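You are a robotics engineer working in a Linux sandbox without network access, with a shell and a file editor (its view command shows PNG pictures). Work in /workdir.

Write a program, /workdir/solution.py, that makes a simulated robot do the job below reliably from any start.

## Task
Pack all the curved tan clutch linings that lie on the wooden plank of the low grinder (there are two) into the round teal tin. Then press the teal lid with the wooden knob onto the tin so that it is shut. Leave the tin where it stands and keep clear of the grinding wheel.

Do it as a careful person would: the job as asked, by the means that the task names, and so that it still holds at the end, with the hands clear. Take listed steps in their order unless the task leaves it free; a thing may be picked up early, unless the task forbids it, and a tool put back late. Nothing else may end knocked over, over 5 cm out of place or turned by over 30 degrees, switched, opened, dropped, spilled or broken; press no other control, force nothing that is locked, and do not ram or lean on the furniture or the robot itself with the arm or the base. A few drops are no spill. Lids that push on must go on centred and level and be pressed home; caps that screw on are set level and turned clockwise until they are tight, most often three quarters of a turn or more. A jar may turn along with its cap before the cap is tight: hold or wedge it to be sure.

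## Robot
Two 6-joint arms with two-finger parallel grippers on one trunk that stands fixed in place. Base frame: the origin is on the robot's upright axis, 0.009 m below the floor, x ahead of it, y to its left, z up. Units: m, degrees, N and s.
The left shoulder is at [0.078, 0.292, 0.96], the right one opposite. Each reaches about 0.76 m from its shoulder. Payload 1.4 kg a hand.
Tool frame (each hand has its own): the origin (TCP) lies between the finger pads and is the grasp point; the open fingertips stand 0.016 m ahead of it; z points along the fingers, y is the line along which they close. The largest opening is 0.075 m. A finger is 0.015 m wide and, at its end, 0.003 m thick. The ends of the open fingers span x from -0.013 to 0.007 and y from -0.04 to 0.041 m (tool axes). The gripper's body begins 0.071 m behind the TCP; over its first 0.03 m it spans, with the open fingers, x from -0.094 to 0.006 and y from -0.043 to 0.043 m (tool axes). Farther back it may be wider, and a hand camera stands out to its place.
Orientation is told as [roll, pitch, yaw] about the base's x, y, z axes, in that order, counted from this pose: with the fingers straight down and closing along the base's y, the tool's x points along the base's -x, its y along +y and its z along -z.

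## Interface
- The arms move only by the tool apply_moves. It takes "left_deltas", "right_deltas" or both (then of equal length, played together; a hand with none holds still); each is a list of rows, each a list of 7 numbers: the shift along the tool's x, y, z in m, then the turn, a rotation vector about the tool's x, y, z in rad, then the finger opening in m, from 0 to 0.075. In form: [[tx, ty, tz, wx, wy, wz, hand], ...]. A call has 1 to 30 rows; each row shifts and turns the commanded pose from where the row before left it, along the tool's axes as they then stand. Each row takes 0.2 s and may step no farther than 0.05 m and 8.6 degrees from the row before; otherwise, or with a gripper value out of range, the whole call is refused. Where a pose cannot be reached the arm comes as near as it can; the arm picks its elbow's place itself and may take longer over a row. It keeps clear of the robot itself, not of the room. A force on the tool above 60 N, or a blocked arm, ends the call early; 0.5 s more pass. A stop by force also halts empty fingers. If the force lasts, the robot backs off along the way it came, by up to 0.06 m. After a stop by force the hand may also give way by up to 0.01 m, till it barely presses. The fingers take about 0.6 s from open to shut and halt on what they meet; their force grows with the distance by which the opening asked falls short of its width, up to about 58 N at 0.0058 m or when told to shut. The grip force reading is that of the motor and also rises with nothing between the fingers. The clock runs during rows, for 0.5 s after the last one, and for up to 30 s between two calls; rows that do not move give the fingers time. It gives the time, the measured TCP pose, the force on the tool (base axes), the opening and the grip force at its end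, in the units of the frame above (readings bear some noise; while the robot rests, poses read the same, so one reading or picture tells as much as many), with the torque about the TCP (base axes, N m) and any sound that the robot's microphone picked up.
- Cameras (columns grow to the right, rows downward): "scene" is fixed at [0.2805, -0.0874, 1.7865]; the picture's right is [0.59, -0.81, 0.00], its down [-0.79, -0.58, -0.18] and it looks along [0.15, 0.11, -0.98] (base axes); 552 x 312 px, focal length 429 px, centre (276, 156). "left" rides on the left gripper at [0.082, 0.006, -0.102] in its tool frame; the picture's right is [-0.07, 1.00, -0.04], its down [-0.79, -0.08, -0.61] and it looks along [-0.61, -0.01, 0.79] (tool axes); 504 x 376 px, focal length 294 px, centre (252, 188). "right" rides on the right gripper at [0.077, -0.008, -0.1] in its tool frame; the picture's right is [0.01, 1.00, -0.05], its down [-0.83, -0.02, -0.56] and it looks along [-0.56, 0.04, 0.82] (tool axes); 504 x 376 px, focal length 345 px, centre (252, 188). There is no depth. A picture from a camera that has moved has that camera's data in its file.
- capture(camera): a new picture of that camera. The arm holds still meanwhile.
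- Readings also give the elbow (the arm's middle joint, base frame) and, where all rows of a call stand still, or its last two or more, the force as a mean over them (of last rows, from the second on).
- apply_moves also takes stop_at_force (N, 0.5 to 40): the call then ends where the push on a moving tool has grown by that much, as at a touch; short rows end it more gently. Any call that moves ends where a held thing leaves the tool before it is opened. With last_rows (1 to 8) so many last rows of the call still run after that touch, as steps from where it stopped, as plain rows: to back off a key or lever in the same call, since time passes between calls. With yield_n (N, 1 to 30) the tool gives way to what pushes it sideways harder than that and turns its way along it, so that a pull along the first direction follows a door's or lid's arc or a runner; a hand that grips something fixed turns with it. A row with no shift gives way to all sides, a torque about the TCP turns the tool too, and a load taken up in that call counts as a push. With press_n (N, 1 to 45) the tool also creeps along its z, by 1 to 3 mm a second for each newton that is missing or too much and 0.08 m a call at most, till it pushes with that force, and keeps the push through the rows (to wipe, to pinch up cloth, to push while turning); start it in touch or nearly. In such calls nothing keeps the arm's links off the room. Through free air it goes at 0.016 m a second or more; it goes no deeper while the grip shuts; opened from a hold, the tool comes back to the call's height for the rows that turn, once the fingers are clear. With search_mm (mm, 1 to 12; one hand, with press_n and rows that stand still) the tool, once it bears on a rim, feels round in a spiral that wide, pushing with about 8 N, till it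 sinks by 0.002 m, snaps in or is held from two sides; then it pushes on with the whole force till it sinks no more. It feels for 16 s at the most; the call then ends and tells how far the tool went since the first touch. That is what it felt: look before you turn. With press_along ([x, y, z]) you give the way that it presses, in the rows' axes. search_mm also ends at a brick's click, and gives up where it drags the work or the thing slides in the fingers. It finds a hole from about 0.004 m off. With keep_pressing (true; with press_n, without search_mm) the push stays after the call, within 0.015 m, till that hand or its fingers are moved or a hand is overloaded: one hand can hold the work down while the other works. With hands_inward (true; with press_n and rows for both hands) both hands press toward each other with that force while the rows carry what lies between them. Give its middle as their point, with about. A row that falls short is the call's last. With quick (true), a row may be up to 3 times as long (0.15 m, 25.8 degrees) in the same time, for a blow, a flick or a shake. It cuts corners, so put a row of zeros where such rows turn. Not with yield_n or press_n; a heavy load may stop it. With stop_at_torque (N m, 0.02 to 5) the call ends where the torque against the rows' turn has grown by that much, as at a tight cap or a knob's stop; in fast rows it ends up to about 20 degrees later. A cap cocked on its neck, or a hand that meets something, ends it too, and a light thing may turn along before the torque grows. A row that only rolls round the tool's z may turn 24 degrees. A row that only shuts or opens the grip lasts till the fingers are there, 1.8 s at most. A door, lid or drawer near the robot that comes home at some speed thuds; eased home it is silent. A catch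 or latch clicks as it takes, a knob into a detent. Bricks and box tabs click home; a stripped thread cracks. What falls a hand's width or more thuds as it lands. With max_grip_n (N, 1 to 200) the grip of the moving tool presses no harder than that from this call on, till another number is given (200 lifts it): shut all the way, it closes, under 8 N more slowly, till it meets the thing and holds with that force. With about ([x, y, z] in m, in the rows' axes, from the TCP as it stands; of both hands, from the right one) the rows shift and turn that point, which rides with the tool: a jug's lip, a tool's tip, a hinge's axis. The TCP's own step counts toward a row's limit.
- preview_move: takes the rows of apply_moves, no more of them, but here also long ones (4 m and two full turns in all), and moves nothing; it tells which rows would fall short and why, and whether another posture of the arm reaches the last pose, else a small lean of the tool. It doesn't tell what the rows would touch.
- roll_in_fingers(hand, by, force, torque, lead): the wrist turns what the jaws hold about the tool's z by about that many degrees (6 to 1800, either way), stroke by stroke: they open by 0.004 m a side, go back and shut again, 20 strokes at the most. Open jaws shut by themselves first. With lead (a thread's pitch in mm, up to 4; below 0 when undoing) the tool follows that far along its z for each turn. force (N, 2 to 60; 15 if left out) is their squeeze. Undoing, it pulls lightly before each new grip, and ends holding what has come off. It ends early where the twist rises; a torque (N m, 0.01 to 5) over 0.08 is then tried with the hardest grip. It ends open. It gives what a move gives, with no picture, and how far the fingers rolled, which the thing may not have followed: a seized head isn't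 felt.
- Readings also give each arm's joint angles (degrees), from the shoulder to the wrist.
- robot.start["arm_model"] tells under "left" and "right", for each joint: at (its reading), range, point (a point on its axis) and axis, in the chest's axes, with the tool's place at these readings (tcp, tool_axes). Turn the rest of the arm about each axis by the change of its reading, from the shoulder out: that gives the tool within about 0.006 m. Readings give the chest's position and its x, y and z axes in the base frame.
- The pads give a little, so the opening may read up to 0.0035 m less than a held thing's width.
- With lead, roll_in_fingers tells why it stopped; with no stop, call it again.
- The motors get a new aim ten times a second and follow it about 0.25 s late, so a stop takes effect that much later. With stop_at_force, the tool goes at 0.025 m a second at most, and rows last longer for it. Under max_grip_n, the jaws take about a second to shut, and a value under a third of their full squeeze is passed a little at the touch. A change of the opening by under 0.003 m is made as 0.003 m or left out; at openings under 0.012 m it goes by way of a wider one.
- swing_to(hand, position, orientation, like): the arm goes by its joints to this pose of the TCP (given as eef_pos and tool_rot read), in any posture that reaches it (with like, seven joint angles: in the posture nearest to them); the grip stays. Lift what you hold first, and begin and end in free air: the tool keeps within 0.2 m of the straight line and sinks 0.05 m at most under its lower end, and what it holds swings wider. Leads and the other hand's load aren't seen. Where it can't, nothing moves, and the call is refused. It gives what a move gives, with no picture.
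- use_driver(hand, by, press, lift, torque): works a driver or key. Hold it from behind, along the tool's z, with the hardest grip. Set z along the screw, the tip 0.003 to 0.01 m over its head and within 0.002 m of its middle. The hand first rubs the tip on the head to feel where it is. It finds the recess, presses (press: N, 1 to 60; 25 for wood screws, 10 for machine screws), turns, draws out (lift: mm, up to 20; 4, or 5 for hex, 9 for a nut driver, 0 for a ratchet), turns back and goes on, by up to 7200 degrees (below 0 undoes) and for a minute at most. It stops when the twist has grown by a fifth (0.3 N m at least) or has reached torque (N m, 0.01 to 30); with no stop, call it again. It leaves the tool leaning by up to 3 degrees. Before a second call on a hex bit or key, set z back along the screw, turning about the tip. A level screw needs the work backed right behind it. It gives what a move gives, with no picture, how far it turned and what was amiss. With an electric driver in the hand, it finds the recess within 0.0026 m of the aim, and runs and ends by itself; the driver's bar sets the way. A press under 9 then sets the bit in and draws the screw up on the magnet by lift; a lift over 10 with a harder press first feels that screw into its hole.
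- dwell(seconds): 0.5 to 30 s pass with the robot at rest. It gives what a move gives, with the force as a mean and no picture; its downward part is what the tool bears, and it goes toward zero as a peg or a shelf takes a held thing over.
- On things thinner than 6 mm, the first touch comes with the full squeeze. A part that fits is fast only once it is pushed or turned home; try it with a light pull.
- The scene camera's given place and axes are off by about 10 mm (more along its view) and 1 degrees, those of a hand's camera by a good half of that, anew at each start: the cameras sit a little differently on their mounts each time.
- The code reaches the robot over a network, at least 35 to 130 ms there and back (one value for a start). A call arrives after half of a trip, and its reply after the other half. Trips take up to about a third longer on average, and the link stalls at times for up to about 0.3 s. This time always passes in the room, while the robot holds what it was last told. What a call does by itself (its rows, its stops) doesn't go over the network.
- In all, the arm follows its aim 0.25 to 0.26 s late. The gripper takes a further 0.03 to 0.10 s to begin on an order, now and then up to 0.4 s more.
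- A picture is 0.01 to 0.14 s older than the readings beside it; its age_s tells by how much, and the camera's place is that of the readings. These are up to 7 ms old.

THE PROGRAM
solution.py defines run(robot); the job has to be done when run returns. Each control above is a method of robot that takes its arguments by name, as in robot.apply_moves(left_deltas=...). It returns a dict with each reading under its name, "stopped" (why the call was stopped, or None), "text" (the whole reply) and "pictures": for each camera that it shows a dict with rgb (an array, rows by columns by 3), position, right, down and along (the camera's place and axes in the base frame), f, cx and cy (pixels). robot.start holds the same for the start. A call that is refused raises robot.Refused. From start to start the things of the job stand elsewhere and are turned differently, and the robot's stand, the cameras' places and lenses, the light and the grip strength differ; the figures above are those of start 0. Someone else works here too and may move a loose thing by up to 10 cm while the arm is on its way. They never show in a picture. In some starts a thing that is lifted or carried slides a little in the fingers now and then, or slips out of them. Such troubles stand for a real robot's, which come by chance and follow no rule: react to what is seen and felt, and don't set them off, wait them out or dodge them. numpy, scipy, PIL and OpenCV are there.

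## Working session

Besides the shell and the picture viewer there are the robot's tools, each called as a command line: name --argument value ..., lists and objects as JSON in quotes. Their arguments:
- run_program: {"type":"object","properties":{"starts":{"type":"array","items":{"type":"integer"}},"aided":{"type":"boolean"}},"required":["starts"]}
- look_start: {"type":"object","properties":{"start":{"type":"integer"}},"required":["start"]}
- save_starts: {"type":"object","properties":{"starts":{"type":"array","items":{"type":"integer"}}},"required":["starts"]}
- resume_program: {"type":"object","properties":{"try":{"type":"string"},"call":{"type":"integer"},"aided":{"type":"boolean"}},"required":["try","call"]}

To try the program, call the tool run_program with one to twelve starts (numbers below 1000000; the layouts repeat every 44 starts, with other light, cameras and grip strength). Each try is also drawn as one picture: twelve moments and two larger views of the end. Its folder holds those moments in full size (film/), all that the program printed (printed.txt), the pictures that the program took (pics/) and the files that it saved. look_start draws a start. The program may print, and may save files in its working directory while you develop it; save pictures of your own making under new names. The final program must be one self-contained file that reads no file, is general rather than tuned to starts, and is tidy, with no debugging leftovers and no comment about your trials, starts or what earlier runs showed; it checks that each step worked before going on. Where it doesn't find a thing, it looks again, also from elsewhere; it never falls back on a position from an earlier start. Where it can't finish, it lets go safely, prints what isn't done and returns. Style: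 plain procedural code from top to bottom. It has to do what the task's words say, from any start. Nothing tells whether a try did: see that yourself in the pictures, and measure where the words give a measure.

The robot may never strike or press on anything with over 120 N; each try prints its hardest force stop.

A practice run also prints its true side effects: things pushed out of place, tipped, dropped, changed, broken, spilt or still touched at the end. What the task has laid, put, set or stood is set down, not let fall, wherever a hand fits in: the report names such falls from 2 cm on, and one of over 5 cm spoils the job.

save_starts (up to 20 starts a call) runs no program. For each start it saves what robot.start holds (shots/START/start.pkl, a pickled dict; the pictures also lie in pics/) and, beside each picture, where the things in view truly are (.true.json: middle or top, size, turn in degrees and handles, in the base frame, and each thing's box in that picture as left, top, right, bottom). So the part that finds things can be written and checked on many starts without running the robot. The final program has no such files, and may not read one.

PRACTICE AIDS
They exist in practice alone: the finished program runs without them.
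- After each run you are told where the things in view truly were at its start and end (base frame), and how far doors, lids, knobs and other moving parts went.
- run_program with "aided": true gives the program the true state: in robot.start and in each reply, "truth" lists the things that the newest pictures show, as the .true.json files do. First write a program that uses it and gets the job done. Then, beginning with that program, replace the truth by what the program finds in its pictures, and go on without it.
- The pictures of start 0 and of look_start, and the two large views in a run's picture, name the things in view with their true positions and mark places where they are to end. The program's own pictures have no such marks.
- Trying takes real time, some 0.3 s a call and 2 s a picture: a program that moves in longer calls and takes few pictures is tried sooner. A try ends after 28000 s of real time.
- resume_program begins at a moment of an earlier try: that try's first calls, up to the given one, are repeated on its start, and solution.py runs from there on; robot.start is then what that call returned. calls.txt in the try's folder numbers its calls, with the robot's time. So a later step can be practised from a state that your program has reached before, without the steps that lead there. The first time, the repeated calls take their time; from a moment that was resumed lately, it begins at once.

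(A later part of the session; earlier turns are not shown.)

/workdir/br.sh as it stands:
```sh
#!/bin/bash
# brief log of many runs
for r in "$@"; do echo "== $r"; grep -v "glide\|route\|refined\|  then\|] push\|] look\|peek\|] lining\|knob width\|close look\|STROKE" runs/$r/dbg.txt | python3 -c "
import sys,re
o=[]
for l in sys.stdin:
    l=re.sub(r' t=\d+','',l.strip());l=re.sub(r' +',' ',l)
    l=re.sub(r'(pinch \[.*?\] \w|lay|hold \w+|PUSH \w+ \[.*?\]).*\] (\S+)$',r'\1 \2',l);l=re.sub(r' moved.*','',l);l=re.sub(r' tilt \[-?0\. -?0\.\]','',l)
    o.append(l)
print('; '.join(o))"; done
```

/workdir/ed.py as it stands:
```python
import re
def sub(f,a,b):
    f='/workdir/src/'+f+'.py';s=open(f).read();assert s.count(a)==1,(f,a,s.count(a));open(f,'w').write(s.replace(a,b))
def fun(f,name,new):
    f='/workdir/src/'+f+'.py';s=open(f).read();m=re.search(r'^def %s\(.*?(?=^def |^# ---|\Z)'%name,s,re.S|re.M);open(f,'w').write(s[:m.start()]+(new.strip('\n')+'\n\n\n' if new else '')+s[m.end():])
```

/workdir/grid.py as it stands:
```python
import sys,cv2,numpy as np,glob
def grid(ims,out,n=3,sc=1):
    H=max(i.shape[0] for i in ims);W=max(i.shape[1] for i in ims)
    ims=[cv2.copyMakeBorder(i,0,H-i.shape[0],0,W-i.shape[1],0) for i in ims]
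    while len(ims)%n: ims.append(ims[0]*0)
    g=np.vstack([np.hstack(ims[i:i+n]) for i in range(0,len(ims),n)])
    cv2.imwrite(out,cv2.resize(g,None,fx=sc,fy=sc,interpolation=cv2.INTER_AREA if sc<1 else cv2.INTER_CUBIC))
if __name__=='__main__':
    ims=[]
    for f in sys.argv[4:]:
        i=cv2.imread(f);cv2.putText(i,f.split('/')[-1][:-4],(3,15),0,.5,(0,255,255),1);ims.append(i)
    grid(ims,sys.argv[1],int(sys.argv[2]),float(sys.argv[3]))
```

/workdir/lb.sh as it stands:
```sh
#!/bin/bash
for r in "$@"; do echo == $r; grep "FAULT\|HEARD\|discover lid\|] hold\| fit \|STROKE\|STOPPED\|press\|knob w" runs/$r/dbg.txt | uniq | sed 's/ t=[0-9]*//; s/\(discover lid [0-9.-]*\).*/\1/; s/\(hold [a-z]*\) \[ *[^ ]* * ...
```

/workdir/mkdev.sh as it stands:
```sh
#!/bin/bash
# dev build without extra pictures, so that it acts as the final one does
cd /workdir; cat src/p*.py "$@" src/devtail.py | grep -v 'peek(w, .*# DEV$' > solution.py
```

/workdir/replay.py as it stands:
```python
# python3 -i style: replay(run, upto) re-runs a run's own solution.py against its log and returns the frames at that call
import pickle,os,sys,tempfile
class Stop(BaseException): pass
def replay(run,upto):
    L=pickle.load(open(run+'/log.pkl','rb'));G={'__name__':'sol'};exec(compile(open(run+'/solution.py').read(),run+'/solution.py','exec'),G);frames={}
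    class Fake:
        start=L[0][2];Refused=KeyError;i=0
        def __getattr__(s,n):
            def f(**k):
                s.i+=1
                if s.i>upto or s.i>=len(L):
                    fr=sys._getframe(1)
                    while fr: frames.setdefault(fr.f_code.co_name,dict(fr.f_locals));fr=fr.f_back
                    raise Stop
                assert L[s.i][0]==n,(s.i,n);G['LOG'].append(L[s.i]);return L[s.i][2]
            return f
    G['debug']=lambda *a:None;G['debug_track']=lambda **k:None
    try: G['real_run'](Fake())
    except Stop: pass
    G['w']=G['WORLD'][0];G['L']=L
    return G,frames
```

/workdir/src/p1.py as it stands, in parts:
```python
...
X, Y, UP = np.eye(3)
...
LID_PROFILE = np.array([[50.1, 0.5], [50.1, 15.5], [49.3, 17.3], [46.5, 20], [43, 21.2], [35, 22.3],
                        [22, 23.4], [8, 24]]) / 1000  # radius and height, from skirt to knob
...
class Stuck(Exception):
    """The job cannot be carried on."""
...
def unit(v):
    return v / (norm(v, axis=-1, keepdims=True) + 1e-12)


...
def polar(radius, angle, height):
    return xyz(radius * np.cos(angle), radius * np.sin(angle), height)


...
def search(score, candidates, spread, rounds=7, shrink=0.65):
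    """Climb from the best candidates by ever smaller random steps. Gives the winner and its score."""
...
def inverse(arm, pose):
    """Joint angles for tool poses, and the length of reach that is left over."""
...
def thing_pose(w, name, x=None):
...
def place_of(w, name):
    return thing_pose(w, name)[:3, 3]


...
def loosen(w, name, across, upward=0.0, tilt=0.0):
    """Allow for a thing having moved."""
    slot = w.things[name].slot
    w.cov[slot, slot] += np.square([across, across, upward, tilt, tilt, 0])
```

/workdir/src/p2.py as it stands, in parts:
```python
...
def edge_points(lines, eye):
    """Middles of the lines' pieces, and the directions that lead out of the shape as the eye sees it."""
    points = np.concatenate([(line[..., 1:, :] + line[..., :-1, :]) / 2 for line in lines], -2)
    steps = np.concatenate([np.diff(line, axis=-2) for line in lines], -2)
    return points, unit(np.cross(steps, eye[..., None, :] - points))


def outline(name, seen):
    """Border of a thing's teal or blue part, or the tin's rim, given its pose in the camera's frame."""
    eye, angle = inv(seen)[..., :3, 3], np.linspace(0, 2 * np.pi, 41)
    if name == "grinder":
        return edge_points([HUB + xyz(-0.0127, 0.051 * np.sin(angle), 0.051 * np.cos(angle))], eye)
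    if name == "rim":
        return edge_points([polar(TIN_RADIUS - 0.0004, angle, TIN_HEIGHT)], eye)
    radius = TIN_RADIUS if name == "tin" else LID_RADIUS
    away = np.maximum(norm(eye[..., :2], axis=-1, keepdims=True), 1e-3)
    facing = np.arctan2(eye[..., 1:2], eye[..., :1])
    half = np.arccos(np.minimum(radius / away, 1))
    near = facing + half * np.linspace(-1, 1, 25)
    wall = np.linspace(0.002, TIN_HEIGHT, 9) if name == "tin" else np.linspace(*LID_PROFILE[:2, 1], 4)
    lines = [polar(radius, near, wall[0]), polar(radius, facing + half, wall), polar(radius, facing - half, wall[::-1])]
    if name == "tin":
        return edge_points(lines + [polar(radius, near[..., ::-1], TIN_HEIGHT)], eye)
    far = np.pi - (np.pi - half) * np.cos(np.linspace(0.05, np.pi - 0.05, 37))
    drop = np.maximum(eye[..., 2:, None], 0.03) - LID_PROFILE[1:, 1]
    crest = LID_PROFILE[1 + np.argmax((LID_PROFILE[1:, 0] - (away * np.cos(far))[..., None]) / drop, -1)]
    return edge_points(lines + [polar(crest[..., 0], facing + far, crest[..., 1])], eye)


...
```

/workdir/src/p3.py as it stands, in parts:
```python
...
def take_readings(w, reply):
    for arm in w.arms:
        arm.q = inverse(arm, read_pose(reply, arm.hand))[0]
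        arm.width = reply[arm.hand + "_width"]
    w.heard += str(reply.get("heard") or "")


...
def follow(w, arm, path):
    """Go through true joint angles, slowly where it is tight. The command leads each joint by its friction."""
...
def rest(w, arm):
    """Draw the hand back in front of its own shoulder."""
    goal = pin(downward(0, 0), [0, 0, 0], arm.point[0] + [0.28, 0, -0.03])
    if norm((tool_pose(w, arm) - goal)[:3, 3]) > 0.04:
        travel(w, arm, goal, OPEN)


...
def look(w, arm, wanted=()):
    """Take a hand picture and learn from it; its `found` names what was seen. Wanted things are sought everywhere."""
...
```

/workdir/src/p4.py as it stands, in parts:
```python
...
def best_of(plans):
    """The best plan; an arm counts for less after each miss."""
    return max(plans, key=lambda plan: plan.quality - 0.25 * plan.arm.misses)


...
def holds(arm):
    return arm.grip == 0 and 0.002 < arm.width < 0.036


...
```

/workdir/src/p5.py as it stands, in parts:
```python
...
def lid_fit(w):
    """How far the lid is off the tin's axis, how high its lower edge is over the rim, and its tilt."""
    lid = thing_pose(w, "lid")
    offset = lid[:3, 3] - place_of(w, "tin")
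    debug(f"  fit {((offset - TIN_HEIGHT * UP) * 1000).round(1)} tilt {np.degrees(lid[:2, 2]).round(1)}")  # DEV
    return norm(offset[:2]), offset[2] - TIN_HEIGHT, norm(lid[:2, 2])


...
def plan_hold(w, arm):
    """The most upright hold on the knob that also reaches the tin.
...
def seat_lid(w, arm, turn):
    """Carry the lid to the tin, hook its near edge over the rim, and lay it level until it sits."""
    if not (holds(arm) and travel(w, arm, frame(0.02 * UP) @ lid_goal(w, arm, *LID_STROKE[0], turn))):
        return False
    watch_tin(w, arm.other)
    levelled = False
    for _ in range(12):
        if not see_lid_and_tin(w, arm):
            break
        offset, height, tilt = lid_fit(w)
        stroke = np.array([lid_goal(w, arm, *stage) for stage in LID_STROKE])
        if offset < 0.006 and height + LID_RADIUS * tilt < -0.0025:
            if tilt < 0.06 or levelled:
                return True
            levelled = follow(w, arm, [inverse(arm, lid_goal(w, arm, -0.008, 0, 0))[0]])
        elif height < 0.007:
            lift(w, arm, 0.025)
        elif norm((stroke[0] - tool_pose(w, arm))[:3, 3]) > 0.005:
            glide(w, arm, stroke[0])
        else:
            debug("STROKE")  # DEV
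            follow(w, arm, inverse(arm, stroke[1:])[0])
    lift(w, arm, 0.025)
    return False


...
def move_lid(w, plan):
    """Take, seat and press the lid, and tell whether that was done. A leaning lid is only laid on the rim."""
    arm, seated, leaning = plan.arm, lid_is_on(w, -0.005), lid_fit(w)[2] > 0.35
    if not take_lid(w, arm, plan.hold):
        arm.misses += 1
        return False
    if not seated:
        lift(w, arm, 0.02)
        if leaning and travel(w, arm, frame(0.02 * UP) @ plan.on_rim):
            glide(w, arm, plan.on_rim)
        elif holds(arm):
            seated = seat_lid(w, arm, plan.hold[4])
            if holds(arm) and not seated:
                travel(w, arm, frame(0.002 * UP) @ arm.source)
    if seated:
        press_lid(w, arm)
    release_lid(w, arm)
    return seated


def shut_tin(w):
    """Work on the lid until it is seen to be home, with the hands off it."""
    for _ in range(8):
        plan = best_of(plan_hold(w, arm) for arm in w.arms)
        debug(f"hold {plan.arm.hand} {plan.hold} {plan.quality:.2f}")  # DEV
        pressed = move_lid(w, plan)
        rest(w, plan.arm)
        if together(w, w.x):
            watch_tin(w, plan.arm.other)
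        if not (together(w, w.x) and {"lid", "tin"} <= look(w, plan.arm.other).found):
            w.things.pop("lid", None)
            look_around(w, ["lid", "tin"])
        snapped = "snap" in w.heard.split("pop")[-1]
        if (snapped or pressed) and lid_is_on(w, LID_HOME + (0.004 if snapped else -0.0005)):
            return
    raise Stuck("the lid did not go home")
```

```bash
cd /workdir && python3 - <<'EOF'
from ed import *
sub('p2','''    far = np.pi - (np.pi - half) * np.cos(np.linspace(0.05, np.pi - 0.05, 37))
    drop = np.maximum(eye[..., 2:, None], 0.03) - LID_PROFILE[1:, 1]
    crest = LID_PROFILE[1 + np.argmax((LID_PROFILE[1:, 0] - (away * np.cos(far))[..., None]) / drop, -1)]
    return edge_points(lines + [polar(crest[..., 0], facing + far, crest[..., 1])], eye)
''','''    far = facing + np.pi - (np.pi - half) * np.linspace(0.98, -0.98, 37)
    return edge_points(lines + [lid_crest(eye[..., None, :], polar(radius, far, 0))], eye)
''')
sub('p2','''def outline(name, seen):''','''def lid_crest(eye, skirt):
    """Where lines of sight graze the lid's dome as they pass over these points of its far side."""
    ahead = unit((skirt - eye) * [1, 1, 0])
    middle = -(eye * ahead).sum(-1, keepdims=True)
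    aside = norm((eye + middle * ahead)[..., :2], axis=-1, keepdims=True)
    radii, heights = LID_PROFILE[:0:-1].T
    rise = np.minimum(heights, np.interp(aside, radii, heights)) - eye[..., 2:]
    reach = middle - np.sign(rise) * np.sqrt((radii ** 2 - aside ** 2).clip(0))
    top = np.argmax(rise / np.maximum(reach, 1e-4), -1, keepdims=True)
    return eye + np.take_along_axis(reach, top, -1) * ahead + np.take_along_axis(rise, top, -1) * UP


def outline(name, seen):''')
EOF
./mkdev.sh; cat dev.py | head -20
cat > t60.py <<'EOF'
# open-loop re-run of the lid looks with the current outline
import sys,re,copy,numpy as np,cv2,os
from replay import replay
import dev
for r in sys.argv[2:]:
    d='runs/'+r;t=open(d+'/dbg.txt').read();n=int(re.search(r'\[(\d+) t=\d+\] knob width',t)[1])
    G,F=replay(d,n);w=G['w'];L=G['L'];D=dev.look.__globals__;T=[];out=[]
    D['debug']=lambda *a:None;D['debug_track']=lambda **k:T.append(k)
    arm=w.things['lid'].holder;cnt=0
    for i in range(n+1,len(L)):
        nm,k,o=L[i]
        if nm!='capture': dev.take_readings(w,o);continue
        if arm.width>0.026: break
        w.robot=dev.Record(capture=lambda camera:o);a=w.arms[k['camera']=='right']
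        if a is arm: dev.loosen(w,'lid',.003,.003,.05);dev.loosen(w,'tin',.003)
        T.clear();v=dev.look(w,a);s=f"{i}{a.hand[0]} "+' '.join(f"{x['share']:.2f}" for x in T if x['name']=='lid')
        im=np.ascontiguousarray(o['pictures'][a.hand]['rgb'][...,::-1])
        for x in T:
            for q,vis,u in zip(x['pixels'],x['visible'],x['use']): cv2.circle(im,tuple((q.clip(-999,999)*4).round().astype(int).tolist()),4,(0,255,255) if u else (0,0,255) if vis else (255,0,0),-1,8,2)
        os.makedirs('o',exist_ok=True);cv2.imwrite(f'o/{r[-5:]}_{i}.png',im[::-1,::-1])
        if a is not arm:
            P=dev.thing_pose(w,'lid');s+=f" {((P[:3,3]-dev.place_of(w,'tin'))*1000-[0,0,50]).round(1)} {np.degrees(P[:2,2]).round(1)}";cnt+=1
        out.append(re.sub(' +',' ',s))
        if cnt>=int(sys.argv[1]): break
    print(r[-5:],' | '.join(out),flush=True)
EOF
export OMP_NUM_THREADS=1; (python3 t60.py 8 054_start17617 > a.txt &  python3 t60.py 3 044_start13204 > b.txt; wait); cat a.txt b.txt
```

```text
import glob,pickle,json,os,sys,time
def debug_track(**k): pass
def debug(*a): pass
for f_ in sorted(glob.glob('/workdir/src/p*.py')): exec(compile(open(f_).read(),f_,'exec'))
np.set_printoptions(precision=4,suppress=True,linewidth=200)
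STARTS=sorted(int(x) for x in os.listdir('/workdir/shots'))
def load(s):
    d=pickle.load(open(f'/workdir/shots/{s}/start.pkl','rb'));th=[]
    for c in ['scene','left','right']:
        for t in json.load(open(f'/workdir/shots/{s}/pics/000_{c}.true.json'))['things']:
            if not any(t['centre']==u['centre'] for u in th): th.append(t)
    return d,th
def truth(th):
    tin=[t for t in th if t['name']=='packing tin'][0];a=np.radians(tin['yaw']+31.4);u=polar(1,a,0);v=np.cross(UP,u)
    o=np.r_[tin['centre'][:2],tin['foot_top_z'][0]]
    r=dict(tin=np.r_[o,0,0,0],lid=np.r_[o+.0225*u+.115*v,0,0,0],grinder=np.r_[o+.137*u-.009*v,0,0,a],lin=[])
    for t in th:
        if t['name']=='lid': r['lid'][:3]=np.r_[t['centre'][:2],t['foot_top_z'][0]]
        if t['name']=='low grinder wheel': r['grinder'][:2]=t['pivot'][:2]
        if t['name']=='clutch lining': r['lin'].append(np.r_[t['centre'][:2],t['foot_top_z'][0],np.radians(t['yaw'])])
17617 74l 0.75 | 75r 0.65 [-5.8 4.9 29. ] [-4.3 2.9] | 78l 0.80 | 79r 0.74 [-4.1 3.8 9.4] [-0.1 -0.8] | 81l 0.84 | 82r 0.86 [ 0.1 0.3 -9.1] [ 5.7 -3.8] | 84l 0.81 | 85r 0.84 [-2.6 0.6 11.6] [ 5.1 -3.6] | 87l 0.77 | 88r 0.82 [-7.6 3.7 9.2] [ 4.3 -3. ] | 90l 0.80 | 91r 0.93 [-4. 3.8 3.7] [ 3.1 -2.3] | 96l 0.84 | 97r 0.84 [-10.3 5.2 4.9] [ 1.6 -1.5] | 99l 0.05 0.91 | 100r 0.95 [ 0.2 0.1 -9.2] [ 5.4 -4. ]
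13204 
```

```bash
cd /workdir && python3 - <<'EOF'
import cv2,numpy as np
a=cv2.imread('o/17617_74.png')[120:260,70:360];b=cv2.imread('o/17617_81.png')[120:260,70:360]
c=cv2.imread('o/17617_79.png')[210:350,240:385];d=cv2.imread('o/17617_82.png')[220:360,255:400]
cv2.imwrite('g.png',cv2.resize(np.vstack([a,np.hstack([c,d])]),None,fx=3.5,fy=3.5,interpolation=cv2.INTER_CUBIC))
EOF
grep -A14 'knob width' runs/044_start13204/dbg.txt | head -24 | cut -c1-150
```

```text
[79 t=160] knob width 0.02
[79 t=160]   glide [ 0.  0. 20.] 0.0
[80 t=162] STOPPED stopped in row 4 (left hand): the held thing left the tool; the commanded pose is now the measured one []
[81 t=163] BLOCKED [-4.7  0.4 -7.2]
[82 t=164]   glide [ 0.  0. 30.] 0.0
[83 t=165]   glide [ 1.5 -0.4  3. ] 0.3
[83 t=165] route 1 1 enough 2.0 got 3.5 ends 3.5 9.9
[85 t=172] route 1 1 enough 2.0 got 4.9 ends 9.7 4.9
[87 t=176] discover lid 0.55
[87 t=176] look right ['lid', 'tin'] hand shift [1.  2.7 1.6] tin:0.79/62/0.42 lid:0.48/41/0.55 rim:0.67/32/0.53
[87 t=176]   fit [-22.1 -75.  -12.7] tilt [ 1.1 26.7]
[87 t=176]   fit [-22.1 -75.  -12.7] tilt [ 1.1 26.7]
[87 t=176] hold right [ 0.8289  0.6608  0.0002  0.0062 -0.3396] 1.57
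[88 t=179] route 1 1 enough 2.0 got 4.7 ends 5.3 5.5
[90 t=185] look right ['tin'] hand shift [ 0.6 -1.1  0.2] tin:0.56/31/0.24 rim:0.88/26/0.18
```

View /workdir/g.png

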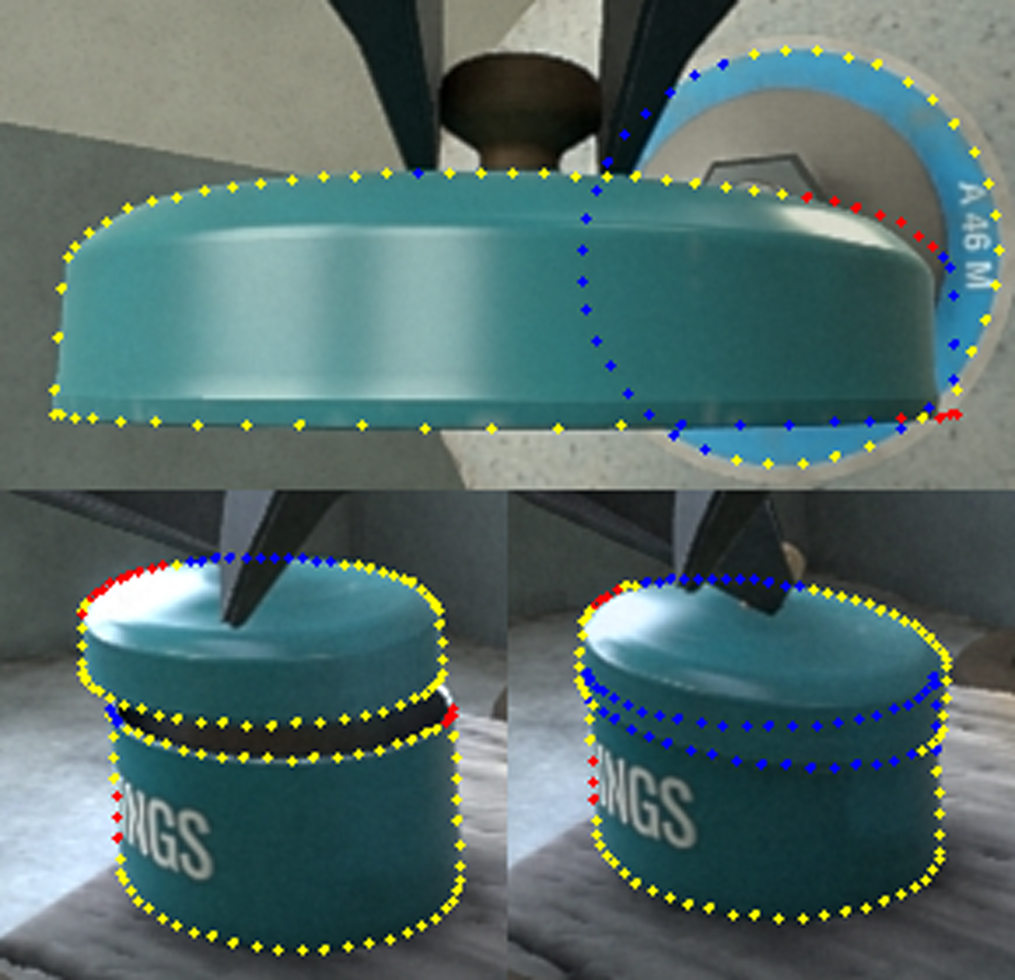

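```bash
cd /workdir && python3 - <<'EOF'
from ed import *
sub('p5','''    """Carry the lid to the tin, hook its near edge over the rim, and lay it level until it sits."""
''','''    """Carry the lid to the tin, hook its near edge over the rim, and lay it level. Tells whether it sits.

    After two strokes in vain it is left lying on the rim, where it can be taken with a better hold.
    """
''')
sub('p5','''    levelled = False
''','''    levelled, strokes = False, 0
''')
sub('p5','''        elif height < 0.007:
''','''        elif offset < 0.01 and height < 0.003 and strokes > 1:
            return False
        elif height < 0.007:
''')
sub('p5','''            follow(w, arm, inverse(arm, stroke[1:])[0])
''','''            follow(w, arm, inverse(arm, stroke[1:])[0])
            strokes += 1
''')
sub('p5','''            if holds(arm) and not seated:
''','''            offset, height, _ = lid_fit(w)
            if holds(arm) and (offset > 0.01 or height > 0.003):
''')
sub('p5','''    for _ in range(8):
        plan = best_of(plan_hold(w, arm) for arm in w.arms)
''','''    shoved = np.zeros(3)
    for _ in range(8):
        plan, tin = best_of(plan_hold(w, arm) for arm in w.arms), place_of(w, "tin")
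''')
sub('p5','''        rest(w, plan.arm)
''','''        shoved += place_of(w, "tin") - tin
        rest(w, plan.arm)
''')
sub('p5','''            return
    raise Stuck("the lid did not go home")''','''            return
        if norm(shoved) > 0.03:
            raise Stuck("the tin slides away under the lid")
    raise Stuck("the lid did not go home")''')
import re
s=open('src_old8/p2.py').read();open('exp/oldoutline.py','w').write(re.search(r'^def outline\(.*?(?=^def )',s,re.S|re.M)[0])
EOF
./mkdev.sh exp/oldoutline.py
```

```text
(no output)
```

run_program --starts '[17617]' --aided true

```text
start 17617: the program ran to its end; ended at 303 s after 165 calls; force stops 0; side effects: none; picture: runs/055_start17617/film.png
truly, at the start (base frame, m): clutch lining middle [0.542, -0.133, 0.549], turned -84.0 degrees; packing tin middle [0.553, -0.027, 0.567], turned -91.0 degrees; clutch lining middle [0.481, -0.069, 0.549], turned -84.0 degrees; low grinder wheel middle [0.703, -0.306, 0.667], turned to -0.0 degrees (shut 0.0, open 360.0); lid middle [0.664, 0.011, 0.564], turned -91.0 degrees
truly, at the end (base frame, m): packing tin middle [0.557, -0.027, 0.567], turned -91.0 degrees; low grinder wheel middle [0.703, -0.306, 0.667], turned to -0.0 degrees (shut 0.0, open 360.0); low grinder switch middle [0.658, -0.346, 0.58], turned to -12.0 degrees (shut -12.0, open 12.0); lid middle [0.557, -0.027, 0.601], turned -92.0 degrees; fan rotor middle [0.197, -0.497, 0.528], turned to 0.0 degrees (shut 0.0, open 360.0)
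truly, parts that move: low grinder wheel turns from 0 (shut) to 360 (open) degrees: -0 at the start, -0 to -0 on the way, -0 at the end; low grinder switch turns from -12 (shut) to 12 (open) degrees: -12 at the start, -12 to -12 on the way, -12 at the end; fan rotor turns from 0 (shut) to 360 (open) degrees: 0 at the start, 0 to 0 on the way, 0 at the end; fan head turns from 0 (shut) to -24 (open) degrees: -0.1 at the start, -0.1 to -0.1 on the way, -0.1 at the end
Both linings are in the tin and its lid is pressed home.
```

```bash
cd /workdir && ./lb.sh 055_start17617; ./br.sh 054_start17622 | cut -c1-1500; ./mkdev.sh
```

```text
== 055_start17617
[60] hold left 1.1053 q1.01;[60] fit [112.1 36.1 -50. ] tilt [0. 0.];[73] knob width 0.0204;[89] fit [-0.6 2.7 61.7] tilt [-15. 11.];[97] discover lid 0.88;[99] hold left 1.1079 q1.02;[99] fit [114.8 37.5 -49.7] tilt [-0.2 -0.2];[107] knob width 0.0204;[112] fit [-4.6 3.8 32.4] tilt [-7.8 3.4];[118] fit [-4.7 -0. 20.2] tilt [-6.9 6.9];[122] fit [-1.8 3.8 13.9] tilt [-5.2 4.2];[122] STROKE;[125] fit [16.2 -7.6 5.9] tilt [-3.6 1.9];[131] fit [15.8 -6.3 26.9] tilt [-3.9 1.7];[136] fit [-6.4 5. 12.8] tilt [-3.8 3. ];[136] STROKE;[139] fit [ 2.8 -1. -7.6] tilt [-9.6 2.8];[145] hold right 0.5159 q1.83;[145] fit [ -0.6 -1.7 -11.2] tilt [-2.9 -1.2];[151] HEARD snap;[155] HEARD pop;[155] knob width 0.0204;p 5;[157] HEARD snap;p 10;[164] fit [ 0.1 -1.8 -13.6] tilt [-0.9 0.9];
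== 054_start17622
[7] discover tin 0.30 [ 0.6658 -0.219 0. 0. 0. 0. ]; [7] discover grinder 0.88 [ 0.5977 -0.1306 0. 0. 0. -1.074 ]; [9] discover tin 0.60 [ 0.551 -0.0157 0. 0. 0. 0. ]; [16] pinch [-0.1286 -0.0697 2.8404] r 0.89; [27] width 0.0194; [27] lay 1.41; [35] CLING 0.23; [38] FILL 0.19; [43] pinch [-0.0372 -0.032 2.4862] r -1.82; [43] PUSH right [-0.065 -0.0525 2.4862] 0.54; [59] pinch [-0.0536 -0.0462 2.4647] r 0.00; [59] PUSH right [-0.0665 -0.0539 2.4647] 0.86; [75] pinch [-0.0656 -0.0559 2.4498] r 0.70; [86] width 0.0194; [86] lay 1.30; [92] CLING 0.09; [95] FILL 0.19; [95] hold left 1.11; [95] fit [112.5 35. -49.9]; [95] fit [112.5 35. -49.9]; [113] fit [-7.6 6. 31.7] tilt [-4.1 2.9]; [116] fit [-4.3 2.6 13.9] tilt [-4.9 3.5]; [119] fit [ -0.8 -2.1 -11.3] tilt [-2.4 1.7]; [120] press 5; [121] HEARD snap; [121] press 10; [128] fit [ -0.7 0.6 -13. ] tilt [-0.1 0. ]; [129] end real 337 s
```

run_program --starts '[17617,17624,17625,17626,17627,17628,17629,17630,17631,17632,17633,17634]'

```text
start 17617: the program ran to its end; ended at 185 s after 91 calls; force stops 0; side effects: none; picture: runs/056_start17617/film.png
truly, at the start (base frame, m): clutch lining middle [0.542, -0.133, 0.549], turned -84.0 degrees; packing tin middle [0.553, -0.027, 0.567], turned -91.0 degrees; clutch lining middle [0.481, -0.069, 0.549], turned -84.0 degrees; low grinder wheel middle [0.703, -0.306, 0.667], turned to -0.0 degrees (shut 0.0, open 360.0); lid middle [0.664, 0.011, 0.564], turned -91.0 degrees
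truly, at the end (base frame, m): packing tin middle [0.553, -0.029, 0.567], turned -91.0 degrees; low grinder wheel middle [0.703, -0.306, 0.667], turned to -0.0 degrees (shut 0.0, open 360.0); low grinder switch middle [0.658, -0.346, 0.58], turned to -12.0 degrees (shut -12.0, open 12.0); lid middle [0.553, -0.029, 0.6], turned -94.0 degrees; fan rotor middle [0.197, -0.497, 0.528], turned to 0.0 degrees (shut 0.0, open 360.0)
truly, parts that move: low grinder wheel turns from 0 (shut) to 360 (open) degrees: -0 at the start, -0 to -0 on the way, -0 at the end; low grinder switch turns from -12 (shut) to 12 (open) degrees: -12 at the start, -12 to -12 on the way, -12 at the end; fan rotor turns from 0 (shut) to 360 (open) degrees: 0 at the start, 0 to 0 on the way, 0 at the end
Both linings are in the tin and its lid is pressed home.

start 17624: the program ran to its end; ended at 238 s after 121 calls; force stops 0; side effects: none; picture: runs/056_start17624/film.png
truly, at the start (base frame, m): clutch lining middle [0.56, -0.033, 0.562], turned -128.0 degrees; packing tin middle [0.544, 0.062, 0.581], turned -87.0 degrees; clutch lining middle [0.492, 0.002, 0.562], turned -67.0 degrees; low grinder wheel middle [0.713, -0.206, 0.681], turned to -0.0 degrees (shut 0.0, open 360.0); lid middle [0.652, 0.107, 0.578], turned -87.0 degrees; low grinder switch middle [0.671, -0.249, 0.593], turned to -12.0 degrees (shut -12.0, open 12.0)
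truly, at the end (base frame, m): packing tin middle [0.543, 0.06, 0.581], turned -87.0 degrees; fan rotor middle [0.222, -0.433, 0.541], turned to 0.0 degrees (shut 0.0, open 360.0); lid middle [0.543, 0.06, 0.614], turned -88.0 degrees; low grinder wheel middle [0.713, -0.206, 0.681], turned to -0.0 degrees (shut 0.0, open 360.0); low grinder switch middle [0.671, -0.249, 0.593], turned to -12.0 degrees (shut -12.0, open 12.0)
truly, parts that move: low grinder wheel turns from 0 (shut) to 360 (open) degrees: -0 at the start, -0 to -0 on the way, -0 at the end; low grinder switch turns from -12 (shut) to 12 (open) degrees: -12 at the start, -12 to -12 on the way, -12 at the end; fan rotor turns from 0 (shut) to 360 (open) degrees: 0 at the start, 0 to 0 on the way, 0 at the end
Both linings are in the tin and its lid is pressed home.

start 17625: the program ran to its end; ended at 91 s after 41 calls; force stops 0; side effects: none; picture: runs/056_start17625/film.png
truly, at the start (base frame, m): clutch lining middle [0.581, -0.118, 0.558], turned -124.0 degrees; packing tin middle [0.489, -0.046, 0.576], turned -95.0 degrees; clutch lining middle [0.418, -0.091, 0.558], turned -89.0 degrees; low grinder wheel middle [0.618, -0.335, 0.676], turned to -0.0 degrees (shut 0.0, open 360.0); lid middle [0.602, -0.016, 0.573], turned -95.0 degrees; low grinder switch middle [0.571, -0.372, 0.589], turned to -12.0 degrees (shut -12.0, open 12.0)
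truly, at the end (base frame, m): clutch lining middle [0.581, -0.118, 0.558], turned -124.0 degrees; packing tin middle [0.489, -0.046, 0.576], turned -95.0 degrees; clutch lining middle [0.488, -0.046, 0.562], turned -6.0 degrees; low grinder wheel middle [0.618, -0.335, 0.676], turned to -0.0 degrees (shut 0.0, open 360.0); low grinder switch middle [0.571, -0.372, 0.589], turned to -12.0 degrees (shut -12.0, open 12.0)
truly, parts that move: low grinder wheel turns from 0 (shut) to 360 (open) degrees: -0 at the start, -0 to -0 on the way, -0 at the end; low grinder switch turns from -12 (shut) to 12 (open) degrees: -12 at the start, -12 to -12 on the way, -12 at the end
Not done: a lining cannot be reached without touching the wheel. 1 of 2 linings are packed and the tin is not shut.

start 17626: the program ran to its end; ended at 199 s after 92 calls; force stops 0; side effects: none; picture: runs/056_start17626/film.png
truly, at the start (base frame, m): clutch lining middle [0.533, -0.104, 0.566], turned 37.0 degrees; packing tin middle [0.545, -0.008, 0.585], turned -95.0 degrees; clutch lining middle [0.479, -0.051, 0.566], turned -77.0 degrees; low grinder wheel middle [0.676, -0.297, 0.685], turned to -0.0 degrees (shut 0.0, open 360.0); low grinder switch middle [0.629, -0.333, 0.597], turned to -12.0 degrees (shut -12.0, open 12.0)
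truly, at the end (base frame, m): packing tin middle [0.544, -0.007, 0.585], turned -96.0 degrees; low grinder wheel middle [0.676, -0.297, 0.685], turned to -0.0 degrees (shut 0.0, open 360.0); low grinder switch middle [0.629, -0.333, 0.597], turned to -12.0 degrees (shut -12.0, open 12.0); lid middle [0.544, -0.007, 0.618], turned -95.0 degrees
truly, parts that move: low grinder wheel turns from 0 (shut) to 360 (open) degrees: -0 at the start, -0 to -0 on the way, -0 at the end; low grinder switch turns from -12 (shut) to 12 (open) degrees: -12 at the start, -12 to -12 on the way, -12 at the end; fan rotor turns from 0 (shut) to 360 (open) degrees: 0 at the start, 0 to 0 on the way, 0 at the end
Both linings are in the tin and its lid is pressed home.

start 17627: the program ran to its end; ended at 180 s after 87 calls; force stops 0; side effects: none; picture: runs/056_start17627/film.png
truly, at the start (base frame, m): clutch lining middle [0.53, -0.033, 0.561], turned -121.0 degrees; packing tin middle [0.488, 0.039, 0.579], turned -84.0 degrees; clutch lining middle [0.436, -0.02, 0.561], turned -65.0 degrees; low grinder wheel middle [0.672, -0.219, 0.68], turned to -0.0 degrees (shut 0.0, open 360.0); lid middle [0.593, 0.091, 0.576], turned -84.0 degrees; low grinder switch middle [0.633, -0.264, 0.592], turned to -12.0 degrees (shut -12.0, open 12.0)
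truly, at the end (base frame, m): packing tin middle [0.491, 0.041, 0.579], turned -84.0 degrees; lid middle [0.491, 0.041, 0.612], turned -84.0 degrees; low grinder wheel middle [0.672, -0.219, 0.68], turned to -0.0 degrees (shut 0.0, open 360.0); fan rotor middle [0.194, -0.473, 0.54], turned to 0.0 degrees (shut 0.0, open 360.0); low grinder switch middle [0.633, -0.264, 0.592], turned to -12.0 degrees (shut -12.0, open 12.0)
truly, parts that move: low grinder wheel turns from 0 (shut) to 360 (open) degrees: -0 at the start, -0 to -0 on the way, -0 at the end; low grinder switch turns from -12 (shut) to 12 (open) degrees: -12 at the start, -12 to -12 on the way, -12 at the end; fan rotor turns from 0 (shut) to 360 (open) degrees: 0 at the start, 0 to 0 on the way, 0 at the end
Both linings are in the tin and its lid is pressed home.

start 17628: the program ran to its end; ended at 200 s after 94 calls; force stops 0; side effects: none; picture: runs/056_start17628/film.png
truly, at the start (base frame, m): clutch lining middle [0.547, -0.042, 0.552], turned 15.0 degrees; packing tin middle [0.526, 0.051, 0.57], turned -84.0 degrees; clutch lining middle [0.469, 0.005, 0.552], turned -64.0 degrees; lid middle [0.632, 0.102, 0.567], turned -84.0 degrees; low grinder wheel middle [0.71, -0.207, 0.67], turned to -0.0 degrees (shut 0.0, open 360.0)
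truly, at the end (base frame, m): packing tin middle [0.527, 0.053, 0.57], turned -84.0 degrees; fan rotor middle [0.231, -0.46, 0.531], turned to 0.0 degrees (shut 0.0, open 360.0); lid middle [0.527, 0.053, 0.603], turned -85.0 degrees; low grinder wheel middle [0.71, -0.207, 0.67], turned to -0.0 degrees (shut 0.0, open 360.0)
truly, parts that move: low grinder wheel turns from 0 (shut) to 360 (open) degrees: -0 at the start, -0 to -0 on the way, -0 at the end; fan rotor turns from 0 (shut) to 360 (open) degrees: 0 at the start, 0 to 0 on the way, 0 at the end; low grinder switch turns from -12 (shut) to 12 (open) degrees: -12 at the start, -12 to -12 on the way, -12 at the end
Both linings are in the tin and its lid is pressed home.

start 17629: the program ran to its end; ended at 196 s after 93 calls; force stops 0; side effects: none; picture: runs/056_start17629/film.png
truly, at the start (base frame, m): clutch lining middle [0.46, -0.145, 0.553], turned 149.0 degrees; packing tin middle [0.472, -0.017, 0.572], turned -96.0 degrees; clutch lining middle [0.396, -0.044, 0.553], turned -83.0 degrees; low grinder wheel middle [0.597, -0.308, 0.672], turned to -0.0 degrees (shut 0.0, open 360.0); low grinder switch middle [0.549, -0.344, 0.584], turned to -12.0 degrees (shut -12.0, open 12.0); lid middle [0.586, 0.011, 0.568], turned -96.0 degrees
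truly, at the end (base frame, m): packing tin middle [0.471, -0.016, 0.572], turned -96.0 degrees; low grinder wheel middle [0.597, -0.308, 0.672], turned to -0.0 degrees (shut 0.0, open 360.0); low grinder switch middle [0.549, -0.344, 0.584], turned to -12.0 degrees (shut -12.0, open 12.0); lid middle [0.471, -0.016, 0.605], turned -97.0 degrees
truly, parts that move: low grinder wheel turns from 0 (shut) to 360 (open) degrees: -0 at the start, -0 to -0 on the way, -0 at the end; low grinder switch turns from -12 (shut) to 12 (open) degrees: -12 at the start, -12 to -12 on the way, -12 at the end; fan rotor turns from 0 (shut) to 360 (open) degrees: 0 at the start, 0 to 0 on the way, 0 at the end
Both linings are in the tin and its lid is pressed home.

start 17630: the program ran to its end; ended at 185 s after 91 calls; force stops 0; side effects: none; picture: runs/056_start17630/film.png
truly, at the start (base frame, m): clutch lining middle [0.528, -0.025, 0.565], turned 155.0 degrees; packing tin middle [0.521, 0.072, 0.584], turned -89.0 degrees; clutch lining middle [0.458, 0.028, 0.565], turned -66.0 degrees; low grinder wheel middle [0.683, -0.2, 0.684], turned to -0.0 degrees (shut 0.0, open 360.0); lid middle [0.63, 0.115, 0.581], turned -89.0 degrees; low grinder switch middle [0.64, -0.242, 0.596], turned to -12.0 degrees (shut -12.0, open 12.0)
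truly, at the end (base frame, m): packing tin middle [0.521, 0.073, 0.584], turned -89.0 degrees; lid middle [0.521, 0.073, 0.617], turned -89.0 degrees; fan rotor middle [0.186, -0.414, 0.544], turned to 0.0 degrees (shut 0.0, open 360.0); low grinder wheel middle [0.683, -0.2, 0.684], turned to -0.0 degrees (shut 0.0, open 360.0); low grinder switch middle [0.64, -0.242, 0.596], turned to -12.0 degrees (shut -12.0, open 12.0)
truly, parts that move: low grinder wheel turns from 0 (shut) to 360 (open) degrees: -0 at the start, -0 to -0 on the way, -0 at the end; low grinder switch turns from -12 (shut) to 12 (open) degrees: -12 at the start, -12 to -12 on the way, -12 at the end; fan rotor turns from 0 (shut) to 360 (open) degrees: 0 at the start, 0 to 0 on the way, 0 at the end
Both linings are in the tin and its lid is pressed home.

start 17631: the program ran to its end; ended at 193 s after 93 calls; force stops 0; side effects: none; picture: runs/056_start17631/film.png
truly, at the start (base frame, m): clutch lining middle [0.53, -0.162, 0.566], turned -75.0 degrees; packing tin middle [0.544, -0.063, 0.585], turned -95.0 degrees; clutch lining middle [0.476, -0.092, 0.566], turned -78.0 degrees; low grinder wheel middle [0.674, -0.352, 0.685], turned to -0.0 degrees (shut 0.0, open 360.0); low grinder switch middle [0.626, -0.389, 0.597], turned to -12.0 degrees (shut -12.0, open 12.0)
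truly, at the end (base frame, m): packing tin middle [0.542, -0.063, 0.585], turned -95.0 degrees; low grinder wheel middle [0.674, -0.352, 0.685], turned to -0.0 degrees (shut 0.0, open 360.0); lid middle [0.542, -0.063, 0.618], turned -115.0 degrees; low grinder switch middle [0.626, -0.389, 0.597], turned to -12.0 degrees (shut -12.0, open 12.0); fan rotor middle [0.155, -0.508, 0.545], turned to 0.0 degrees (shut 0.0, open 360.0)
truly, parts that move: low grinder wheel turns from 0 (shut) to 360 (open) degrees: -0 at the start, -0 to -0 on the way, -0 at the end; low grinder switch turns from -12 (shut) to 12 (open) degrees: -12 at the start, -12 to -12 on the way, -12 at the end; fan rotor turns from 0 (shut) to 360 (open) degrees: 0 at the start, 0 to 0 on the way, 0 at the end
Both linings are in the tin and its lid is pressed home.

start 17632: the program ran to its end; ended at 183 s after 92 calls; force stops 0; side effects: none; picture: runs/056_start17632/film.png
truly, at the start (base frame, m): clutch lining middle [0.568, -0.077, 0.558], turned 9.0 degrees; packing tin middle [0.558, 0.0, 0.577], turned -91.0 degrees; clutch lining middle [0.492, -0.032, 0.558], turned -77.0 degrees; lid middle [0.669, 0.039, 0.573], turned -91.0 degrees; low grinder wheel middle [0.712, -0.278, 0.677], turned to -0.0 degrees (shut 0.0, open 360.0); low grinder switch middle [0.667, -0.318, 0.589], turned to -12.0 degrees (shut -12.0, open 12.0)
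truly, at the end (base frame, m): packing tin middle [0.558, 0.001, 0.577], turned -91.0 degrees; fan rotor middle [0.208, -0.475, 0.537], turned to 0.0 degrees (shut 0.0, open 360.0); low grinder wheel middle [0.712, -0.278, 0.677], turned to -0.0 degrees (shut 0.0, open 360.0); low grinder switch middle [0.667, -0.318, 0.589], turned to -12.0 degrees (shut -12.0, open 12.0)
truly, parts that move: low grinder wheel turns from 0 (shut) to 360 (open) degrees: -0 at the start, -0 to -0 on the way, -0 at the end; low grinder switch turns from -12 (shut) to 12 (open) degrees: -12 at the start, -12 to -12 on the way, -12 at the end; fan rotor turns from 0 (shut) to 360 (open) degrees: 0 at the start, 0 to 0 on the way, 0 at the end
Both linings are in the tin and its lid is pressed home.

start 17633: the program ran to its end; ended at 228 s after 107 calls; force stops 0; side effects: none; picture: runs/056_start17633/film.png
truly, at the start (base frame, m): clutch lining middle [0.523, -0.086, 0.55], turned 104.0 degrees; packing tin middle [0.509, 0.031, 0.569], turned -87.0 degrees; clutch lining middle [0.445, -0.006, 0.55], turned -69.0 degrees; low grinder wheel middle [0.68, -0.236, 0.669], turned to -0.0 degrees (shut 0.0, open 360.0); lid middle [0.617, 0.077, 0.565], turned -87.0 degrees
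truly, at the end (base frame, m): packing tin middle [0.511, 0.03, 0.569], turned -87.0 degrees; low grinder wheel middle [0.68, -0.236, 0.669], turned to -0.0 degrees (shut 0.0, open 360.0); low grinder switch middle [0.638, -0.28, 0.581], turned to -12.0 degrees (shut -12.0, open 12.0); lid middle [0.511, 0.03, 0.602], turned -87.0 degrees
truly, parts that move: low grinder wheel turns from 0 (shut) to 360 (open) degrees: -0 at the start, -0 to -0 on the way, -0 at the end; fan rotor turns from 0 (shut) to 360 (open) degrees: 0 at the start, 0 to 0 on the way, 0 at the end; low grinder switch turns from -12 (shut) to 12 (open) degrees: -12 at the start, -12 to -12 on the way, -12 at the end
Both linings are in the tin and its lid is pressed home.

start 17634: the program ran to its end; ended at 198 s after 97 calls; force stops 0; side effects: none; picture: runs/056_start17634/film.png
truly, at the start (base frame, m): clutch lining middle [0.577, -0.039, 0.547], turned 7.0 degrees; packing tin middle [0.548, 0.034, 0.566], turned -84.0 degrees; clutch lining middle [0.49, -0.012, 0.547], turned -64.0 degrees; low grinder wheel middle [0.73, -0.225, 0.666], turned to -0.0 degrees (shut 0.0, open 360.0); low grinder switch middle [0.69, -0.27, 0.578], turned to -12.0 degrees (shut -12.0, open 12.0); lid middle [0.653, 0.085, 0.563], turned -84.0 degrees; fan rotor middle [0.25, -0.476, 0.526], turned to 0.0 degrees (shut 0.0, open 360.0)
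truly, at the end (base frame, m): packing tin middle [0.546, 0.034, 0.566], turned -84.0 degrees; fan rotor middle [0.25, -0.476, 0.526], turned to 0.0 degrees (shut 0.0, open 360.0); lid middle [0.546, 0.034, 0.599], turned -85.0 degrees
truly, parts that move: low grinder wheel turns from 0 (shut) to 360 (open) degrees: -0 at the start, -0 to -0 on the way, -0 at the end; low grinder switch turns from -12 (shut) to 12 (open) degrees: -12 at the start, -12 to -12 on the way, -12 at the end; fan rotor turns from 0 (shut) to 360 (open) degrees: 0 at the start, 0 to 0 on the way, 0 at the end
Both linings are in the tin and its lid is pressed home.
```

```bash
cd /workdir && cat > sm.py <<'EOF'
import sys,re,glob
for d in sorted(x for a in sys.argv[1:] for x in glob.glob(f'runs/{a}*')):
    t=open(d+'/dbg.txt').read(); o=[d[-5:]]
    for l in t.splitlines():
        for pat,f in [(r'pinch \[.*?\] (\w).* (\S+)$','{0}{1}'),(r'PUSH (\w).* (\S+)$','PUSH{0}{1}'),(r'FILL (\S+)','F{0}'),(r'CLING (0\.[4-9]\d)','CLING{0}'),(r'\] hold (\w)\w+ \[ *\S+ +(\S{1,4}).* (\S+)$','H{0}{1}/{2}'),('STROKE','S'),(r'HEARD (.*)','{0}'),('BLOCKED','BLK'),(r'STOPPED','STOP'),(r'WHEEL (-?[0-7]) ','W{0}')]:
            m=re.search(pat,l)
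            if m: o.append(f.format(*m.groups()))
    if 'knob width' in t: o+=['|',min(re.findall(r'lid:([\d.-]+)',t[t.index('knob width'):]) or ['']),re.sub(' +',' ',re.findall(r' fit (.*)',t)[-2])]
    print(' '.join(o))
EOF
python3 sm.py 056
```

```text
17617 r0.82 F0.22 r0.20 F0.29 Hl1.08/1.03 S snap | 0.68 [ 0.1 -0.3 -12. ] tilt [ 0.8 -0.3]
17624 r0.83 F0.23 r0.13 PUSHr0.79 r0.54 F0.29 Hl0.88/1.40 S snap | 0.44 [ -0.9 -1.2 -11.7] tilt [-2. 0.7]
17625 r0.77 F0.23 r-1.86
17626 r0.88 F0.21 r0.78 F0.26 Hl0.96/1.12 S snap | 0.14 [ -1.9 -0.6 -10.2] tilt [-2.5 1.3]
17627 r0.85 F0.21 r-0.06 F0.41 Hl0.66/1.64 S snap | 0.49 [ -1. -1.7 -11.5] tilt [-0.1 0.4]
17628 l0.64 F0.22 r1.03 F0.26 Hl0.86/1.40 S snap | 0.65 [ -0.3 0.1 -11.1] tilt [0.2 0.3]
17629 r0.97 F0.24 r1.11 F0.32 Hl0.91/1.42 S snap | 0.55 [ -0.9 -1.4 -11.6] tilt [-2.4 0.8]
17630 l0.80 F0.22 l1.00 F0.29 Hl0.74/1.59 S snap | 0.45 [ -0.5 0.7 -11.6] tilt [-1.1 1. ]
17631 r0.71 F0.22 r0.38 F0.27 Hr0.94/0.20 S snap | 0.39 [ 0.5 -0.6 -8.2] tilt [-0.3 0.6]
17632 r0.83 F0.23 r0.92 F0.25 Hl1.00/1.08 S snap | 0.68 [-1.4 -0.8 -8.6] tilt [-1.1 0.8]
17633 l0.74 F0.22 l-0.51 PUSHr0.52 l0.34 F0.31 Hl0.81/1.44 S snap | 0.68 [-0. -0. -8.6] tilt [-0.2 0.1]
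17634 l0.65 F0.14 r0.64 F0.23 Hl0.87/1.22 S snap | 0.61 [-0. -0.1 -8.9] tilt [-0.2 0.3]
```

```bash
cd /workdir && cat t42.py; cat exp/drag.py; ls t5*.py t4*.py | tr '\n' ' '; grep 'lid:0.1' runs/056_start17626/dbg.txt; grep 'pinch\|lining' runs/056_start17625/dbg.txt; d=runs/056_start17625; python3 grid.py g.png 3 1 $(ls $d/v*.jpg | sed -n '1p') $(ls $d/v*.jpg | tail -2)
```

```text
from t11 import *
S=STARTS[int(sys.argv[1])::2] if len(sys.argv)==2 else map(int,sys.argv[1:])
for s in S:
    w=world(s);row=''
    for k in range(5):
        if not w.linings: break
        p=max([best_of(plan_pinch(w,a,sp,wd) for a in w.arms for wd in(.032,.046)) for sp in w.linings],key=lambda p:min(p.quality,.5)+norm(p.spot[:2]));spot=p.spot;a=p.arm;g=p.grasp
        row+=f" | ({spot[0]*1000:4.0f},{spot[1]*1000:3.0f},{np.degrees(spot[2]):3.0f}) q={p.quality:5.2f}"
        u=best_push(w,spot) if p.quality<.2 else p
        if u.quality>p.quality+.4: row+=f" PUSH {u.quality:.2f}";spot[:]=u.outcome;continue
        C,rad=body(a,inverse(a,lining_pose(w,spot)@p.poses[0])[0],hand_balls(a,p.width));D={k[:3]:int((v-rad).min()*1000) for k,v in distances(w,C).items()}
        row+=f" {a.hand[0]}{p.width*1000:.0f} psi{(np.degrees(g[0])+90)%180-90:3.0f} th{np.degrees(g[1]):2.0f} w{D['gri']:3d} t{D['tin']:3d} f{brink(squared(spot,g))*1000:3.0f} in{(overhang(spot)-overhang(squared(spot,g)))*1000:2.0f}"
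        w.linings=[x for x in w.linings if x is not spot]
    print(f'{s:2d}',row)

def drag_poses(grasp, way):
    touch = frame(along(LINING_HEIGHT - 0.002 - grasp.T[3] ** 2 / (2 * LINING_RADIUS), UP)) @ pinch_pose(grasp * [1, 1, 1, 1, 0], 0)
    return np.array([frame(shift) @ touch for shift in (0 * way, way / 2, way, way + 0.012 * UP)])
def plan_drag(w, arm, spot, way):
    def score(g):
        P = drag_poses(g, way); q, st = joints_for(w, arm, lining_pose(w, spot) @ np.array([ABOVE @ P[0], *P]))
        return np.minimum(room(w, arm, q, 0, ['other arm', 'lining']).min(0), 1.3) - st.max(0) - (g[:, 3] / 0.01) ** 2
    g, q = search(score, first_guesses(w, arm, spot, 0.7), [.15, .15, .1, .004, .0], 10, .8)
    return Record(arm=arm, spot=spot, width=0, poses=drag_poses(g, way), quality=q, grasp=g)
def run(robot):
    w = resumed(robot); spot = w.linings[0]; arm = w.arms[1]
    way = carry(frame(turn=-spot * UP), np.array([-0.028, 0.003, 0]))[0]
    plan = plan_drag(w, arm, spot, way); print(spot, plan.grasp, plan.quality)
    if reach_lining(w, plan):
        P = lining_pose(w, spot) @ plan.poses
        arm.lift = -3
        follow(w, arm, inverse(arm, frame(-0.003 * UP) @ P[:1])[0]); print((tool_pose(w, arm) - P[0])[:3, 3]); peek(w, arm)
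        follow(w, arm, inverse(arm, frame(-0.003 * UP) @ P[1:3])[0]); print((tool_pose(w, arm) - P[2])[:3, 3]); peek(w, arm)
        arm.lift = 0
        follow(w, arm, inverse(arm, P[3:])[0]); peek(w, arm)
    look_for_linings(w, [], 1); print(w.linings)
t4.py t40.py t41.py t42.py t43.py t44.py t45.py t46.py t47.py t48.py t49.py t5.py t50.py t51.py t52.py t53.py t54.py t55.py t56.py t57.py t58.py [79 t=168] look right ['tin'] hand shift [-0.  -0.1  0.1] tin:0.66/34/0.24 lid:0.15/48/1.18 lid:0.14/48/1.07
[14 t=22] lining [-0.1282 -0.0732  2.6986] 0.76
[14 t=22] lining [-0.0327  0.0609  2.0645] 0.69
[14 t=22] pinch [-0.1282 -0.0732  2.6986] right 0.046 [-2.9581  0.0873  0.1302 -0.0042 -0.0011] 0.77
[40 t=78] lining [-0.0328  0.0607  2.059 ] 0.68
[40 t=78] pinch [-0.0328  0.0607  2.059 ] right 0.032 [-0.7514  0.7638 -0.1965  0.0169  0.0008] -1.86
```

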